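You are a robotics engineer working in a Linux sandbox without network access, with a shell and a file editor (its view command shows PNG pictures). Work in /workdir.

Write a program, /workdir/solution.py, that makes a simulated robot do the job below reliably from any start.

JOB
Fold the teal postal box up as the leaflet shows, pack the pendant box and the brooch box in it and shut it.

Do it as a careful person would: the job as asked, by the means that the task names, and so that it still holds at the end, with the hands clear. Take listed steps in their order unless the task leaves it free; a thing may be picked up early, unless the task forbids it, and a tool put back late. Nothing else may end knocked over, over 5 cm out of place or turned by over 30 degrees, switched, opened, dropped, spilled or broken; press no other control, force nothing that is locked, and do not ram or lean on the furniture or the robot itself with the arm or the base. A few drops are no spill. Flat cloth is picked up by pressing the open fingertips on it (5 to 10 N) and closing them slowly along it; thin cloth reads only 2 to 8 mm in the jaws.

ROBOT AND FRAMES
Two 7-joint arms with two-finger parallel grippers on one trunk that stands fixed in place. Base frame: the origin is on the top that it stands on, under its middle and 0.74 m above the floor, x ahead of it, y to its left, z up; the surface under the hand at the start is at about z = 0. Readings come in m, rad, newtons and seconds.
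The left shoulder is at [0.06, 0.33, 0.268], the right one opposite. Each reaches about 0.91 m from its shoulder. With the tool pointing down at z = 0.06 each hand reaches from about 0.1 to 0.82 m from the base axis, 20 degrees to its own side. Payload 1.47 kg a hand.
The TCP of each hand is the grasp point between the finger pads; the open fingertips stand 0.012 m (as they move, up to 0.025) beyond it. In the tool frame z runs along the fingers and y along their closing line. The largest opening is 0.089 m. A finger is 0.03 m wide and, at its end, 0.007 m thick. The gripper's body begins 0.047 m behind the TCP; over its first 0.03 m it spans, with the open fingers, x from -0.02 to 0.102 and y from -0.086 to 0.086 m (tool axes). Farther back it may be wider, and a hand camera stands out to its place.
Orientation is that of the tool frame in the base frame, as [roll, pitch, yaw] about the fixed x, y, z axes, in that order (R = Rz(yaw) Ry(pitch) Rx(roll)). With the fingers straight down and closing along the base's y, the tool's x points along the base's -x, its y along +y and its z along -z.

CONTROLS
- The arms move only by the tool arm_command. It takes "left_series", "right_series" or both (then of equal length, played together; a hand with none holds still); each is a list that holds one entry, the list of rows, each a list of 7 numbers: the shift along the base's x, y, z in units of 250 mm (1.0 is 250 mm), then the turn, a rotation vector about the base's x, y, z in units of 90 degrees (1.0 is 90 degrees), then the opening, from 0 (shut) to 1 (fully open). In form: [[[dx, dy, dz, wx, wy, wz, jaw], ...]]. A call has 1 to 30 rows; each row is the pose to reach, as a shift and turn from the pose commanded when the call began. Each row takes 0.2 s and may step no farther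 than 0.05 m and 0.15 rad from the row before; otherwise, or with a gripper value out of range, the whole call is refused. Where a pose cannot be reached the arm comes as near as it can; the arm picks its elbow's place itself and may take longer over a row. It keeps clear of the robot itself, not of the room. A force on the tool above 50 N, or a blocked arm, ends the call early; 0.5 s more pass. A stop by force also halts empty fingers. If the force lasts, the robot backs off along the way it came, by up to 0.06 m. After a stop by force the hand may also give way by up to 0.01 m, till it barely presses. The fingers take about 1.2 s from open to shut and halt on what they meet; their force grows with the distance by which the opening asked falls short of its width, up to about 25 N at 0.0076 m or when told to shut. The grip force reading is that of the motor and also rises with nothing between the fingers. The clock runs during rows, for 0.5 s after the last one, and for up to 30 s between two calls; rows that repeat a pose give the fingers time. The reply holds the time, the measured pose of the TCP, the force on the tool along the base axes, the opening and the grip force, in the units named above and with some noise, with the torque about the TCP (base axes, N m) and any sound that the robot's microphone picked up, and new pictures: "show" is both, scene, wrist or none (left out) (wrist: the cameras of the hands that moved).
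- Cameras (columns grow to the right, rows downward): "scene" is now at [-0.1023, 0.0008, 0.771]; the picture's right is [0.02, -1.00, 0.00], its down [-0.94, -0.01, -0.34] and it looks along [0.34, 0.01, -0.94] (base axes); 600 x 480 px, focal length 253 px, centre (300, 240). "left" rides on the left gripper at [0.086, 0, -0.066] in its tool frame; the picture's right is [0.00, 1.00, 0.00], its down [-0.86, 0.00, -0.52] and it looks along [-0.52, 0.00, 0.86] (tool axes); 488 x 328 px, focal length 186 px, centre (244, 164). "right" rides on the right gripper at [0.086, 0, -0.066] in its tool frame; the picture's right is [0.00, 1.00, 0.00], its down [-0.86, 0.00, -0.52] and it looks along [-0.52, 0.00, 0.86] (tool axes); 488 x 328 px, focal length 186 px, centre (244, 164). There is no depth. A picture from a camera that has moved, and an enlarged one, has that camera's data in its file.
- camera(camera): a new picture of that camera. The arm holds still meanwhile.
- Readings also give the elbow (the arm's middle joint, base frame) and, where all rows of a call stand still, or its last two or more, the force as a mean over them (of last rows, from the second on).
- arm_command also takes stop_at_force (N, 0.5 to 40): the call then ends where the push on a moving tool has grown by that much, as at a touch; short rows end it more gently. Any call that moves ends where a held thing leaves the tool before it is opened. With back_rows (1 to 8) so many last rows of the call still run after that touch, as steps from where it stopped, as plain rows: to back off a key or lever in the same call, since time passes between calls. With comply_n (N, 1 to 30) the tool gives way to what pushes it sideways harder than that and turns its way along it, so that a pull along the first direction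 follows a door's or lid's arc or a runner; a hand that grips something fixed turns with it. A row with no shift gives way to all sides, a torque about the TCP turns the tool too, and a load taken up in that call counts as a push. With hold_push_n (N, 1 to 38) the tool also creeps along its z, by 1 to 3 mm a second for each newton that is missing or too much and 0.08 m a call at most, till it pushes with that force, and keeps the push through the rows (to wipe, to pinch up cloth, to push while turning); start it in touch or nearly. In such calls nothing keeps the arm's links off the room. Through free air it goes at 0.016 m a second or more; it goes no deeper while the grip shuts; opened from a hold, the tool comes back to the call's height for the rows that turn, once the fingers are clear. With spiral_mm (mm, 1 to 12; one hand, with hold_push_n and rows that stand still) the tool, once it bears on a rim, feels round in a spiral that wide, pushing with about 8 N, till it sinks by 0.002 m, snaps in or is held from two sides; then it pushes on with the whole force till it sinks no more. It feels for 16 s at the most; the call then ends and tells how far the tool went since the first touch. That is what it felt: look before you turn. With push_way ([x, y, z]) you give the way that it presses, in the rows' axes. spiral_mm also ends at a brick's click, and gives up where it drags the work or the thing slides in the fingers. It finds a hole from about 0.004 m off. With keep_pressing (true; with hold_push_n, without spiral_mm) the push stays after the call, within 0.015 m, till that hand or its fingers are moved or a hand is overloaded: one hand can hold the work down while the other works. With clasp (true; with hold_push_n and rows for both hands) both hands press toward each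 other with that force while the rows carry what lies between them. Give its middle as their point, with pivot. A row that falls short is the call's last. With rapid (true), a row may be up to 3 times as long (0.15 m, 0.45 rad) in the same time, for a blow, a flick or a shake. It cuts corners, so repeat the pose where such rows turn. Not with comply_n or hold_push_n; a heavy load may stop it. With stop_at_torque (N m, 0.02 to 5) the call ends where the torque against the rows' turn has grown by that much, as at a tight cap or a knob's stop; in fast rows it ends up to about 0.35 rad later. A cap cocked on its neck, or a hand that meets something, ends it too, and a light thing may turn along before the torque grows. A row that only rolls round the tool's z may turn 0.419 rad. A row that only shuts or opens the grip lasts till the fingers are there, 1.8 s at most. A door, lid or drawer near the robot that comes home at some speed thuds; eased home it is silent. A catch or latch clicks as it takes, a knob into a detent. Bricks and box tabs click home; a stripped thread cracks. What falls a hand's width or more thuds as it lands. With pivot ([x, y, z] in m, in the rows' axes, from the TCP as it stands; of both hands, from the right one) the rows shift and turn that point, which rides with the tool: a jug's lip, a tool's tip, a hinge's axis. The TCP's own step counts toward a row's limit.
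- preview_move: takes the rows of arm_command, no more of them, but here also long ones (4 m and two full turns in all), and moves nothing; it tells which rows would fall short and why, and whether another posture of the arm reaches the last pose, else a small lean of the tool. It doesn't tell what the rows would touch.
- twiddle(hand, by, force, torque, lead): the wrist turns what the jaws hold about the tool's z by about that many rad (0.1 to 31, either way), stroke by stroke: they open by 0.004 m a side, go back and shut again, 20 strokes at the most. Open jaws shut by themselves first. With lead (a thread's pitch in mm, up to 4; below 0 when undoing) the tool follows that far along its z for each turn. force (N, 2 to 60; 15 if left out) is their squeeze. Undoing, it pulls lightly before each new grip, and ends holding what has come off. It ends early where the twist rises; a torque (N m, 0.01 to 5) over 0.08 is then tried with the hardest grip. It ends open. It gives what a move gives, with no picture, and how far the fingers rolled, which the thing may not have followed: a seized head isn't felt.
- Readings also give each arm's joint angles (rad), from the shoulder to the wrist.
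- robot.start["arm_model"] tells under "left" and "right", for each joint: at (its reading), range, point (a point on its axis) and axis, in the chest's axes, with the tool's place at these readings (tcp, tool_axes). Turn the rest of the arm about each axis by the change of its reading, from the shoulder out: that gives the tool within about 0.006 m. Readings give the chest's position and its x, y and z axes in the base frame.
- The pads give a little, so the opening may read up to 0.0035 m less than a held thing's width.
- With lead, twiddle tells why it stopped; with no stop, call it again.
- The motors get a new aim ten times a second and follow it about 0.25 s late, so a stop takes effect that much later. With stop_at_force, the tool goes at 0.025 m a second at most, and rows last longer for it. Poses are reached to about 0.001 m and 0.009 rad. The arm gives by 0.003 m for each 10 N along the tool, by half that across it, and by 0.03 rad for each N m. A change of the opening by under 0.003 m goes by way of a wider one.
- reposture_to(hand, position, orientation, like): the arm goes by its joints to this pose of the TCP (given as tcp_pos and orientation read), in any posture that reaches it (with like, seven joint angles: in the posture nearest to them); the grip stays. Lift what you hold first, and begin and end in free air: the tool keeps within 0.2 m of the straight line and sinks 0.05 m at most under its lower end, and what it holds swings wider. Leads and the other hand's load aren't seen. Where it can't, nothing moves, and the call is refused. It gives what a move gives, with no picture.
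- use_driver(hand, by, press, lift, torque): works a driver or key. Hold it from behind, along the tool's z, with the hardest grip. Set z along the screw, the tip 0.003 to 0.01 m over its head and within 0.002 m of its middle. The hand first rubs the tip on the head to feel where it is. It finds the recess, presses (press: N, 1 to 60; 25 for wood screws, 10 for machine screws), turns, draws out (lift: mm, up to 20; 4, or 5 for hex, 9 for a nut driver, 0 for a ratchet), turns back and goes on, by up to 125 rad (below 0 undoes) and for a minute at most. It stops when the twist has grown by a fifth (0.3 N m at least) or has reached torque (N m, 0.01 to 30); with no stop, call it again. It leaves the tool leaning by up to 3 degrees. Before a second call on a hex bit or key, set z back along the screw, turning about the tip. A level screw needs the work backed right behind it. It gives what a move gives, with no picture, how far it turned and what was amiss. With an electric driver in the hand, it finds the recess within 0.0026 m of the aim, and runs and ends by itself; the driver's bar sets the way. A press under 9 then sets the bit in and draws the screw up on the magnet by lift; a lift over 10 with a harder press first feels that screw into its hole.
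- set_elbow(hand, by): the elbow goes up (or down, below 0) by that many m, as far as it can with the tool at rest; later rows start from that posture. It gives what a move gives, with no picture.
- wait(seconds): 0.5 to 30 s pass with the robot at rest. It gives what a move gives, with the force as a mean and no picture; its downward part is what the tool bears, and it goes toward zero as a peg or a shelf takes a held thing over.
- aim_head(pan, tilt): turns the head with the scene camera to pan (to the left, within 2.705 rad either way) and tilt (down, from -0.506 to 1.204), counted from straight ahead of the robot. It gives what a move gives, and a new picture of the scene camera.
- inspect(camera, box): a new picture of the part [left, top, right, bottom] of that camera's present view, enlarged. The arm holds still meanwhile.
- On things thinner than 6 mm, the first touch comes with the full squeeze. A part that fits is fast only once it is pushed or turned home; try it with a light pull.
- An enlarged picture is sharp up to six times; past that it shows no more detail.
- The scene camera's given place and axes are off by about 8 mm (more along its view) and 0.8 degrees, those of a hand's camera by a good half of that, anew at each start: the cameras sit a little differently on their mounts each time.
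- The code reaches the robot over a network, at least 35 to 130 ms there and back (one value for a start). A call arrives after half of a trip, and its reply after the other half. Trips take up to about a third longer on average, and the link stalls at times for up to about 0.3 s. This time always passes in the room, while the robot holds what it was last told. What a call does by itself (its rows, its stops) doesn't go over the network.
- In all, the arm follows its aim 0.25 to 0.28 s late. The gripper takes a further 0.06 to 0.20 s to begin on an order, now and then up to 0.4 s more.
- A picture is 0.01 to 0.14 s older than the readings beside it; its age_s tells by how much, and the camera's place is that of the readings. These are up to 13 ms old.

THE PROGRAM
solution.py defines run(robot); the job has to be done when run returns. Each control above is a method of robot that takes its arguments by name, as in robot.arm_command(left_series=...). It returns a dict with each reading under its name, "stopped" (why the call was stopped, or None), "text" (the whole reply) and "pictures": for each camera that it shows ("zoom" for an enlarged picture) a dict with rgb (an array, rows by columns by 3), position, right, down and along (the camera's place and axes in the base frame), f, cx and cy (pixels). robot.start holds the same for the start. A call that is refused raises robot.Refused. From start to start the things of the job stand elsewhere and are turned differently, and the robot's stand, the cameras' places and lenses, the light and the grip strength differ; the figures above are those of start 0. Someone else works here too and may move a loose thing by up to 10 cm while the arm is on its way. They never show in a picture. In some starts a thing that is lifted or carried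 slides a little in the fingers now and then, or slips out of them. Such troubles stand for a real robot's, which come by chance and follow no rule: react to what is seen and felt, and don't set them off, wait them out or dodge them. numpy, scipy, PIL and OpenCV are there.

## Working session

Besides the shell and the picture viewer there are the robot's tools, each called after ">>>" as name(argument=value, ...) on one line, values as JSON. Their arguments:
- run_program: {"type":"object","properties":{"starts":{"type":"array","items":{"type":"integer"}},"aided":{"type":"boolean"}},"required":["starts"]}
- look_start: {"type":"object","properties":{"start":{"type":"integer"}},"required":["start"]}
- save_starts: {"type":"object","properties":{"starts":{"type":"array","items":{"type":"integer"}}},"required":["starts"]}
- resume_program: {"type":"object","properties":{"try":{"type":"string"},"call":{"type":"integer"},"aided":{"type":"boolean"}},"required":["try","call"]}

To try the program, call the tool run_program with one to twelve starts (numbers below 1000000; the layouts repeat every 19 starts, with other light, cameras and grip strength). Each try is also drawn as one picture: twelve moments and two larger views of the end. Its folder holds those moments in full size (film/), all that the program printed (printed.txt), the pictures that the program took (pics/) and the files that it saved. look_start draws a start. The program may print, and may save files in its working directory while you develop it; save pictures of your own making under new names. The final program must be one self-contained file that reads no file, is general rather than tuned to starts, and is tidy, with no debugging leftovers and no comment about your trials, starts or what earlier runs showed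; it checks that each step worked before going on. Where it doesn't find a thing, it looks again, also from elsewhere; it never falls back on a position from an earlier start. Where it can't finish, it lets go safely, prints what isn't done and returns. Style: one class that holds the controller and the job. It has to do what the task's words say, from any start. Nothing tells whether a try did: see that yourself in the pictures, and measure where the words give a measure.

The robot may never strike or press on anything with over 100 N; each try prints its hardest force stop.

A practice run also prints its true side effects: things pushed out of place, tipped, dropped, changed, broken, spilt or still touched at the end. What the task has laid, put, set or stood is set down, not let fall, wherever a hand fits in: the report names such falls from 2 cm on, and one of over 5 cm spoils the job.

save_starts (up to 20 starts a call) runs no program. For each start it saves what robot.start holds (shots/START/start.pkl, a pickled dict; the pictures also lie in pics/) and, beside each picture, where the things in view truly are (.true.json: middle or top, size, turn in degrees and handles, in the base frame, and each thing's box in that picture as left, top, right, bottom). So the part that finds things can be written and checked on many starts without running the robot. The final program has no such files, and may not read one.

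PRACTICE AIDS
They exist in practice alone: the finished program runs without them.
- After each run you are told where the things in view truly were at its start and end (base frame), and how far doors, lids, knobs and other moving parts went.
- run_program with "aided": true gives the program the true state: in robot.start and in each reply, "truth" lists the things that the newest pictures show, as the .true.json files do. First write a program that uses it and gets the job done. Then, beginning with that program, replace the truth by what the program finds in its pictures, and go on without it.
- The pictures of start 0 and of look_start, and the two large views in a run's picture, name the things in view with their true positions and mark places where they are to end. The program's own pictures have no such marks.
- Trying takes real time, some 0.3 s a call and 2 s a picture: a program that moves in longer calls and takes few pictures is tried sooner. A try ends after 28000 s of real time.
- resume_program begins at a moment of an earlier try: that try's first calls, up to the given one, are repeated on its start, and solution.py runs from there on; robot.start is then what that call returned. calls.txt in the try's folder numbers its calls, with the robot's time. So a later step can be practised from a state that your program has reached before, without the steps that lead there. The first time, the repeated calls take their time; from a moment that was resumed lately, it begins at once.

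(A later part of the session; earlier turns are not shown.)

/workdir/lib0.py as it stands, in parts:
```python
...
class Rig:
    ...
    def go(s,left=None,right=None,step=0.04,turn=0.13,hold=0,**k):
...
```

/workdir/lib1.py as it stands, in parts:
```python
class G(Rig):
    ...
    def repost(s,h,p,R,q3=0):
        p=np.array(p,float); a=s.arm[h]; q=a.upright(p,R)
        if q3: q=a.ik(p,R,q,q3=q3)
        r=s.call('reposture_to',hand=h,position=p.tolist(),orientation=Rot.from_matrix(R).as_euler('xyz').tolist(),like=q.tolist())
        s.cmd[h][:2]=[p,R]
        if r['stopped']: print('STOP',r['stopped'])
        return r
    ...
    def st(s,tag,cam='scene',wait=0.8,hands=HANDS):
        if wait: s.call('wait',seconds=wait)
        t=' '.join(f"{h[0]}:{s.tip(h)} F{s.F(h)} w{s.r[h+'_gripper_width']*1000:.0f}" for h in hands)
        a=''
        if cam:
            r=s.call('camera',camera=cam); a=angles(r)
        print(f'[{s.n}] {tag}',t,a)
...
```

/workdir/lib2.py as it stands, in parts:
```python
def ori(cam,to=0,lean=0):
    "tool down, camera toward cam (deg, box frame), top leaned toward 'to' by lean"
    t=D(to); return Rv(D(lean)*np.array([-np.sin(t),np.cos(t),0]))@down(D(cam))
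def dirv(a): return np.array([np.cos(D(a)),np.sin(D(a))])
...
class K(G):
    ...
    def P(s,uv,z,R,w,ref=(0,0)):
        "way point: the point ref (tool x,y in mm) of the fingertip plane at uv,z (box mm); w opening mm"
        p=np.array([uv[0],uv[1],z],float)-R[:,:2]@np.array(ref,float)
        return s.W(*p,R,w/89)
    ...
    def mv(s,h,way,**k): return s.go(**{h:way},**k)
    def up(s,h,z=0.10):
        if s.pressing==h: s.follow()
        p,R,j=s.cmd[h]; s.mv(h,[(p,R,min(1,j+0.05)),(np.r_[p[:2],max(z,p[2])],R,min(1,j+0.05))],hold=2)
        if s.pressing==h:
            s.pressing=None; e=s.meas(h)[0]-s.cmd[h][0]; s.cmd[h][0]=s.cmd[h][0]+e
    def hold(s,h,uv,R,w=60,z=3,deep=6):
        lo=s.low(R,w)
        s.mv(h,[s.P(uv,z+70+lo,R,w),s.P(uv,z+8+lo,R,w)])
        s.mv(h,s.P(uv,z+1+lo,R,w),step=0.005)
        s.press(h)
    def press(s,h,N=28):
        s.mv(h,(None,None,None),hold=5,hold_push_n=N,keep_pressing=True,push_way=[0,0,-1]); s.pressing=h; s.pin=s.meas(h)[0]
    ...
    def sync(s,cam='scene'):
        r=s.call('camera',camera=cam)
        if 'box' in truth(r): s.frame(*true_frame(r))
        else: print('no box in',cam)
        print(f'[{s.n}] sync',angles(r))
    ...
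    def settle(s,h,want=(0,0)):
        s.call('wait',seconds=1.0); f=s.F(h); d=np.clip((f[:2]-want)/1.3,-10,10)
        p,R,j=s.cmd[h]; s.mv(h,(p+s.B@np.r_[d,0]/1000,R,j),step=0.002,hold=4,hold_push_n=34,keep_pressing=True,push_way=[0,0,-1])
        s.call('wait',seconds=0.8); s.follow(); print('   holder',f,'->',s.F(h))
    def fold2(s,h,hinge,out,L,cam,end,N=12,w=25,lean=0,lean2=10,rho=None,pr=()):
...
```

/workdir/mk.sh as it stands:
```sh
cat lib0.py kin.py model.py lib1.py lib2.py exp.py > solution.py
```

>>> resume_program(try="035_start18", call=148, aided=true)

```text
start 18: the program ran to its end; ended at 320 s after 29 calls; force stops 0; side effects: postal lid is still touched; picture: runs/037_start18/film.png
truly, at the start (base frame, m): teal postal box middle [0.188, -0.045, 0.002], turned 101.0 degrees; pendant box middle [0.24, -0.261, 0.009], turned -153.0 degrees; teal postal box inside top [0.186, -0.045, 0.003], turned 101.0 degrees; brooch box middle [0.301, 0.28, 0.009], turned 22.0 degrees; teal postal box left front ear middle [0.297, -0.135, 0.002], turned to -0.0 degrees (shut 90.0, open 0.0); teal postal box inner wall middle [0.324, -0.018, 0.002], turned to -0.0 degrees (shut 90.0, open 0.0); teal postal box right front ear middle [0.255, 0.079, 0.002], turned to -0.0 degrees (shut 90.0, open 0.0); teal postal box wall top middle [0.299, -0.023, 0.002], turned to -0.0 degrees (shut 90.0, open 0.0); teal postal box front wall middle [0.273, -0.028, 0.002], turned to -0.0 degrees (shut 90.0, open 0.0); teal postal box left side middle [0.209, -0.152, 0.002], turned to 0.0 degrees (shut 90.0, open 0.0); teal postal box right side middle [0.167, 0.062, 0.002], turned to 0.0 degrees (shut 90.0, open 0.0); teal postal box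 left back ear middle [0.125, -0.169, 0.002], turned to 0.0 degrees (shut 90.0, open 0.0); teal postal box back wall middle [0.103, -0.062, 0.002], turned to -0.0 degrees (shut 90.0, open 0.0); teal postal box right back ear middle [0.082, 0.045, 0.002], turned to 0.0 degrees (shut 90.0, open 0.0)
truly, at the end (base frame, m): teal postal box middle [0.305, -0.08, 0.017], turned 0.0 degrees; pendant box middle [0.24, -0.261, 0.009], turned -153.0 degrees; teal postal box inside top [0.305, -0.078, 0.018], turned 0.0 degrees; brooch box middle [0.301, 0.28, 0.009], turned 22.0 degrees; teal postal box right lid wing middle [0.404, 0.089, 0.002], turned to 0.6 degrees (shut 90.0, open 0.0); teal postal box lid middle [0.305, 0.086, 0.001], turned to 0.1 degrees (shut 90.0, open 0.0); teal postal box left lid wing middle [0.207, 0.089, 0.002], turned to 1.9 degrees (shut 90.0, open 0.0); teal postal box lid flap middle [0.305, 0.163, 0.002], turned to 0.2 degrees (shut 90.0, open 0.0); teal postal box right back ear middle [0.367, -0.014, 0.024], turned to 86.5 degrees (shut 90.0, open 0.0); teal postal box back wall middle [0.305, 0.005, 0.002], turned to 13.8 degrees (shut 90.0, open 0.0); teal postal box left back ear middle [0.244, -0.014, 0.024], turned to 86.7 degrees (shut 90.0, open 0.0); teal postal box right side middle [0.392, -0.075, 0.039], turned to 88.7 degrees (shut 90.0, open 0.0); teal postal box left side middle [0.218, -0.074, 0.039], turned to 88.7 degrees (shut 90.0, open 0.0); teal postal box inner wall middle [0.305, -0.13, 0.054], turned to 97.9 degrees (shut 90.0, open 0.0); teal postal box wall top middle [0.305, -0.128, 0.076], turned to 81.1 degrees (shut 90.0, open 0.0); teal postal box front wall middle [0.305, -0.137, 0.055], turned to 89.4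 degrees (shut 90.0, open 0.0)
truly, parts that move: teal postal box left front ear turns from 90 (shut) to 0 (open) degrees: -0 at the start, -0 to 89.6 on the way, 89.6 at the end; teal postal box inner wall turns from 90 (shut) to 0 (open) degrees: -0 at the start, -0 to 97.9 on the way, 97.9 at the end; teal postal box right front ear turns from 90 (shut) to 0 (open) degrees: -0 at the start, -0 to -0 on the way, -0 at the end; teal postal box wall top turns from 90 (shut) to 0 (open) degrees: -0 at the start, -0 to 81.1 on the way, 81.1 at the end; teal postal box front wall turns from 90 (shut) to 0 (open) degrees: -0 at the start, -0 to 89.4 on the way, 89.4 at the end; teal postal box left side turns from 90 (shut) to 0 (open) degrees: 0 at the start, 0 to 88.7 on the way, 88.7 at the end; teal postal box right side turns from 90 (shut) to 0 (open) degrees: 0 at the start, 0 to 88.7 on the way, 88.7 at the end; teal postal box left back ear turns from 90 (shut) to 0 (open) degrees: 0 at the start, 0 to 86.7 on the way, 86.7 at the end
[1] sync bw=15, iw=98, lbe=87, lfe=90, ls=89, rbe=86, rs=89, wt=81 | 305 -83 2 y0 t0
   holder [-7.3 -8.5 27.8] -> [ 2.6 -4.5 33.9]
   bite edge -0.2 f 16.4 z -0.4 now -1.4
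cmd [-90.3 181.   10.1] [13] 8 l:[-94.  181.2   8.8] F[-11.4  -1.7  -0.8] w47 fw=89, lwing=9 | 305 -80 17 y0 t14
cmd [-89.4 181.   14.7] [15] 16 l:[-93.2 181.3  12.7] F[-10.4  -1.6  -1.9] w47 lwing=16 | 305 -80 17 y0 t14
cmd [-88.7 181.   16.9] [17] 20 l:[-92.7 181.9  15.1] F[-6.1 -1.7 -1.6] w46 lwing=18 | 305 -80 17 y0 t14
cmd [-87.9 181.   19.1] [19] 24 l:[-88.8 179.7  19. ] F[-1.1 -0.3 -0.1] w45 lwing=2 | 305 -80 17 y0 t14
cmd [-86.9 181.   21.2] [21] 28 l:[-87.8 180.8  21.1] F[-0.4  0.6 -0.6] w45  | 305 -80 17 y0 t14
cmd [-85.9 181.   23.2] [23] 32 l:[-86.2 180.7  23.3] F[-0.1 -0.5 -0.4] w45  | 305 -80 17 y0 t14
cmd [-85.2 181.   25.1] [25] 36 l:[-85.1 181.2  25.2] F[0.2 0.6 0.3] w45  | 305 -80 17 y0 t14
cmd [-84.2 181.   26.9] [27] 40 l:[-83.8 181.   27.5] F[ 0.1 -0.2  0.6] w45  | 305 -80 17 y0 t14
```

```bash
cd /workdir
cat > exp.py <<'E'
def run(robot):
    g=K(robot); g.sync('right')
    g.go(right=g.P((50,172),110,ori(0),60),left=g.P((-140,181),110,ori(180),25))
    g.hold('right',(40,172),ori(0,0,12)); g.settle('right',(6,0))
    g.fold2('left',(-82,181),180,36.5,180,172,pr=(90,172))
    g.up('right'); g.sync('left')
    g.go(right=g.P((60,0),150,ori(0),60),left=g.P((-40,240),150,ori(180),25))
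    g.repost('left',*g.P((0,286),130,ori(90),25)[:2]); g.mv('right',g.P((0,100),150,ori(-90),60))
    h,o='left','right'; w=25
    g.hold(o,(0,145),ori(-90,-90,18)); g.settle(o,(0,-6))
    g.fold2(h,(0,227),90,37,90,176,lean2=20,pr=(90,176))
    g.up(o,0.15); g.sync(h)
    R=ori(-90,270,15)
    g.mv(o,[g.P((0,-70),120,R,60),g.P((0,-70),56,R,60)]); g.mv(o,g.P((0,-70),51,R,60),step=0.003); g.press(o,15); g.st('holder',o)
    def corner(b,l,r=119.2): return np.array([64,1.5])+45.3*dirv(b)+r*dirv(b+l)+1.5*dirv(b+l-90)
    def pt(v,z,R): return g.P((0,v),z,R,w,(-15,0))
    def edge(b,dep,d=0):
        c=corner(b,0); return pt(c[0]-d,c[1]-dep,ori(90))
    g.mv(h,[pt(240,80,ori(90)),pt(240,8,ori(90))])
    g.mv(h,[edge(14,32,2),edge(20,28,2),edge(30,24,2),edge(40,20)],step=0.008); g.st('40',h,hands=(h,))
    g.mv(h,[edge(50,18),edge(60,16),edge(70,16),edge(80,16),edge(88,16)],step=0.012); g.st('88',o,hands=(h,))
E
sh mk.sh
```

```text
(no output)
```

>>> resume_program(try="036_start18", call=189, aided=true)

```text
start 18: the program ran to its end; ended at 449 s after 52 calls; force stops 1, the hardest at 51 N; side effects: postal roll is still touched; postal lid is still touched; picture: runs/038_start18/film.png
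truly, at the start (base frame, m): teal postal box middle [0.188, -0.045, 0.002], turned 101.0 degrees; pendant box middle [0.24, -0.261, 0.009], turned -153.0 degrees; teal postal box inside top [0.186, -0.045, 0.003], turned 101.0 degrees; brooch box middle [0.301, 0.28, 0.009], turned 22.0 degrees; teal postal box left front ear middle [0.297, -0.135, 0.002], turned to -0.0 degrees (shut 90.0, open 0.0); teal postal box inner wall middle [0.324, -0.018, 0.002], turned to -0.0 degrees (shut 90.0, open 0.0); teal postal box right front ear middle [0.255, 0.079, 0.002], turned to -0.0 degrees (shut 90.0, open 0.0); teal postal box wall top middle [0.299, -0.023, 0.002], turned to -0.0 degrees (shut 90.0, open 0.0); teal postal box front wall middle [0.273, -0.028, 0.002], turned to -0.0 degrees (shut 90.0, open 0.0); teal postal box left side middle [0.209, -0.152, 0.002], turned to 0.0 degrees (shut 90.0, open 0.0); teal postal box right side middle [0.167, 0.062, 0.002], turned to 0.0 degrees (shut 90.0, open 0.0); teal postal box left back ear middle [0.125, -0.169, 0.002], turned to 0.0 degrees (shut 90.0, open 0.0); teal postal box back wall middle [0.103, -0.062, 0.002], turned to -0.0 degrees (shut 90.0, open 0.0); teal postal box right back ear middle [0.082, 0.045, 0.002], turned to 0.0 degrees (shut 90.0, open 0.0)
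truly, at the end (base frame, m): teal postal box middle [0.308, -0.08, 0.004], turned 1.0 degrees; pendant box middle [0.24, -0.261, 0.009], turned -153.0 degrees; teal postal box inside top [0.308, -0.078, 0.005], turned 1.0 degrees; brooch box middle [0.301, 0.28, 0.009], turned 22.0 degrees; teal postal box wall top middle [0.308, -0.142, 0.047], turned to 81.2 degrees (shut 90.0, open 0.0); teal postal box lid flap middle [0.307, -0.029, 0.168], turned to 89.6 degrees (shut 90.0, open 0.0); teal postal box front wall middle [0.308, -0.145, 0.024], turned to 90.6 degrees (shut 90.0, open 0.0); teal postal box inner wall middle [0.308, -0.138, 0.025], turned to 97.8 degrees (shut 90.0, open 0.0); teal postal box lid middle [0.307, -0.01, 0.109], turned to 9.9 degrees (shut 90.0, open 0.0); teal postal box left lid wing middle [0.226, -0.027, 0.112], turned to 91.9 degrees (shut 90.0, open 0.0); teal postal box right lid wing middle [0.406, -0.009, 0.112], turned to 0.6 degrees (shut 90.0, open 0.0); teal postal box left side middle [0.221, -0.082, 0.026], turned to 88.8 degrees (shut 90.0, open 0.0); teal postal box right side middle [0.395, -0.08, 0.026], turned to 88.8 degrees (shut 90.0, open 0.0); teal postal box back wall middle [0.307, -0.013, 0.028], turned to 79.1 degrees (shut 90.0, open 0.0); teal postal box left back ear middle [0.246, -0.02, 0.029], turned to 88.6 degrees (shut 90.0, open 0.0); teal postal box right back ear middle [0.369, -0.019, 0.029], turned to 88.6 degrees (shut 90.0, open 0.0)
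truly, parts that move: teal postal box left front ear turns from 90 (shut) to 0 (open) degrees: -0 at the start, -0 to 89.6 on the way, 89.6 at the end; teal postal box inner wall turns from 90 (shut) to 0 (open) degrees: -0 at the start, -0 to 97.9 on the way, 97.8 at the end; teal postal box right front ear turns from 90 (shut) to 0 (open) degrees: -0 at the start, -0 to -0 on the way, -0 at the end; teal postal box wall top turns from 90 (shut) to 0 (open) degrees: -0 at the start, -0 to 81.2 on the way, 81.2 at the end; teal postal box front wall turns from 90 (shut) to 0 (open) degrees: -0 at the start, -0 to 90.6 on the way, 90.6 at the end; teal postal box left side turns from 90 (shut) to 0 (open) degrees: 0 at the start, 0 to 88.8 on the way, 88.8 at the end; teal postal box right side turns from 90 (shut) to 0 (open) degrees: 0 at the start, 0 to 88.8 on the way, 88.8 at the end; teal postal box left back ear turns from 90 (shut) to 0 (open) degrees: 0 at the start, 0 to 88.6 on the way, 88.6 at the end
[1] sync bw=14, iw=98, lbe=87, lfe=90, lwing=31, ls=89, rbe=86, rs=89, wt=81 | 307 -79 2 y0 t0
   holder [-5.8 -8.1 26.8] -> [ 1.5 -4.5 33.7]
   bite edge -3.5 f 5.6 z 0.6 now -9.8
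cmd [-95.  181.   23.4] [15] 90 l:[-95.2 180.4  23.7] F[-4.  -0.3  3.5] w25 fw=89, lwing=100 | 307 -77 16 y0 t13
cmd [-40.5 181.    8.8] [17] 172 l:[-39.9 180.4   9.6] F[-3.9  0.3  5.4] w25 lwing=172 | 307 -77 16 y0 t13
[20] sync lwing=92 | 307 -80 2 y0 t0
   holder [-4.2 -9.2 26.3] -> [-3.9 -7.  34.2]
   bite edge 1.1 f 18.1 z 0.6 now 1.0
cmd [ -0.  244.4  22.8] [35] 90 l:[ -0.4 245.6  23.7] F[0.5 4.  2.1] w25 lf=86 | 307 -78 16 y1 t13
cmd [  0.  189.2   9.9] [37] 176 l:[ -0.4 190.1  11.3] F[-1.5  5.1  5.4] w25 lf=172 | 307 -78 16 y1 t13
[40] sync lf=90 | 307 -80 2 y0 t0
[45] holder l:[ -0.1 270.7  62.8] F[ 0.  -0.5  0.6] w25 r:[  0.4 -70.1  46. ] F[-4.4 -1.4 15.1] w61  | 307 -80 2 y0 t0
[49] 40 l:[ -0.2 205.7  85.7] F[ 0.2  1.4 -1.1] w25 bw=33, lid=7 | 307 -80 3 y1 t1
[52] 88 l:[ -0.6  86.4 150.2] F[ 0.6  1.3 -0.1] w25 bw=79, lbe=89, lid=10, rbe=89 | 308 -80 4 y1 t2
```

```bash
cd /workdir; ls; wc -l *.py
```

```text
dims.py
exp.py
exp_all.py
exp_front.py
gv.py
kin.py
kin_test.py
lib0.py
lib1.py
lib2.py
mk.sh
model.py
mosaic.py
outline.py
pics
runs
shots
solution.py
start0
tile.py
topview.py
   15 dims.py
   21 exp.py
   43 exp_all.py
   25 exp_front.py
   17 gv.py
   35 kin.py
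   17 kin_test.py
   91 lib0.py
   39 lib1.py
  176 lib2.py
    1 model.py
   17 mosaic.py
   18 outline.py
  363 solution.py
    7 tile.py
   19 topview.py
  904 total
```

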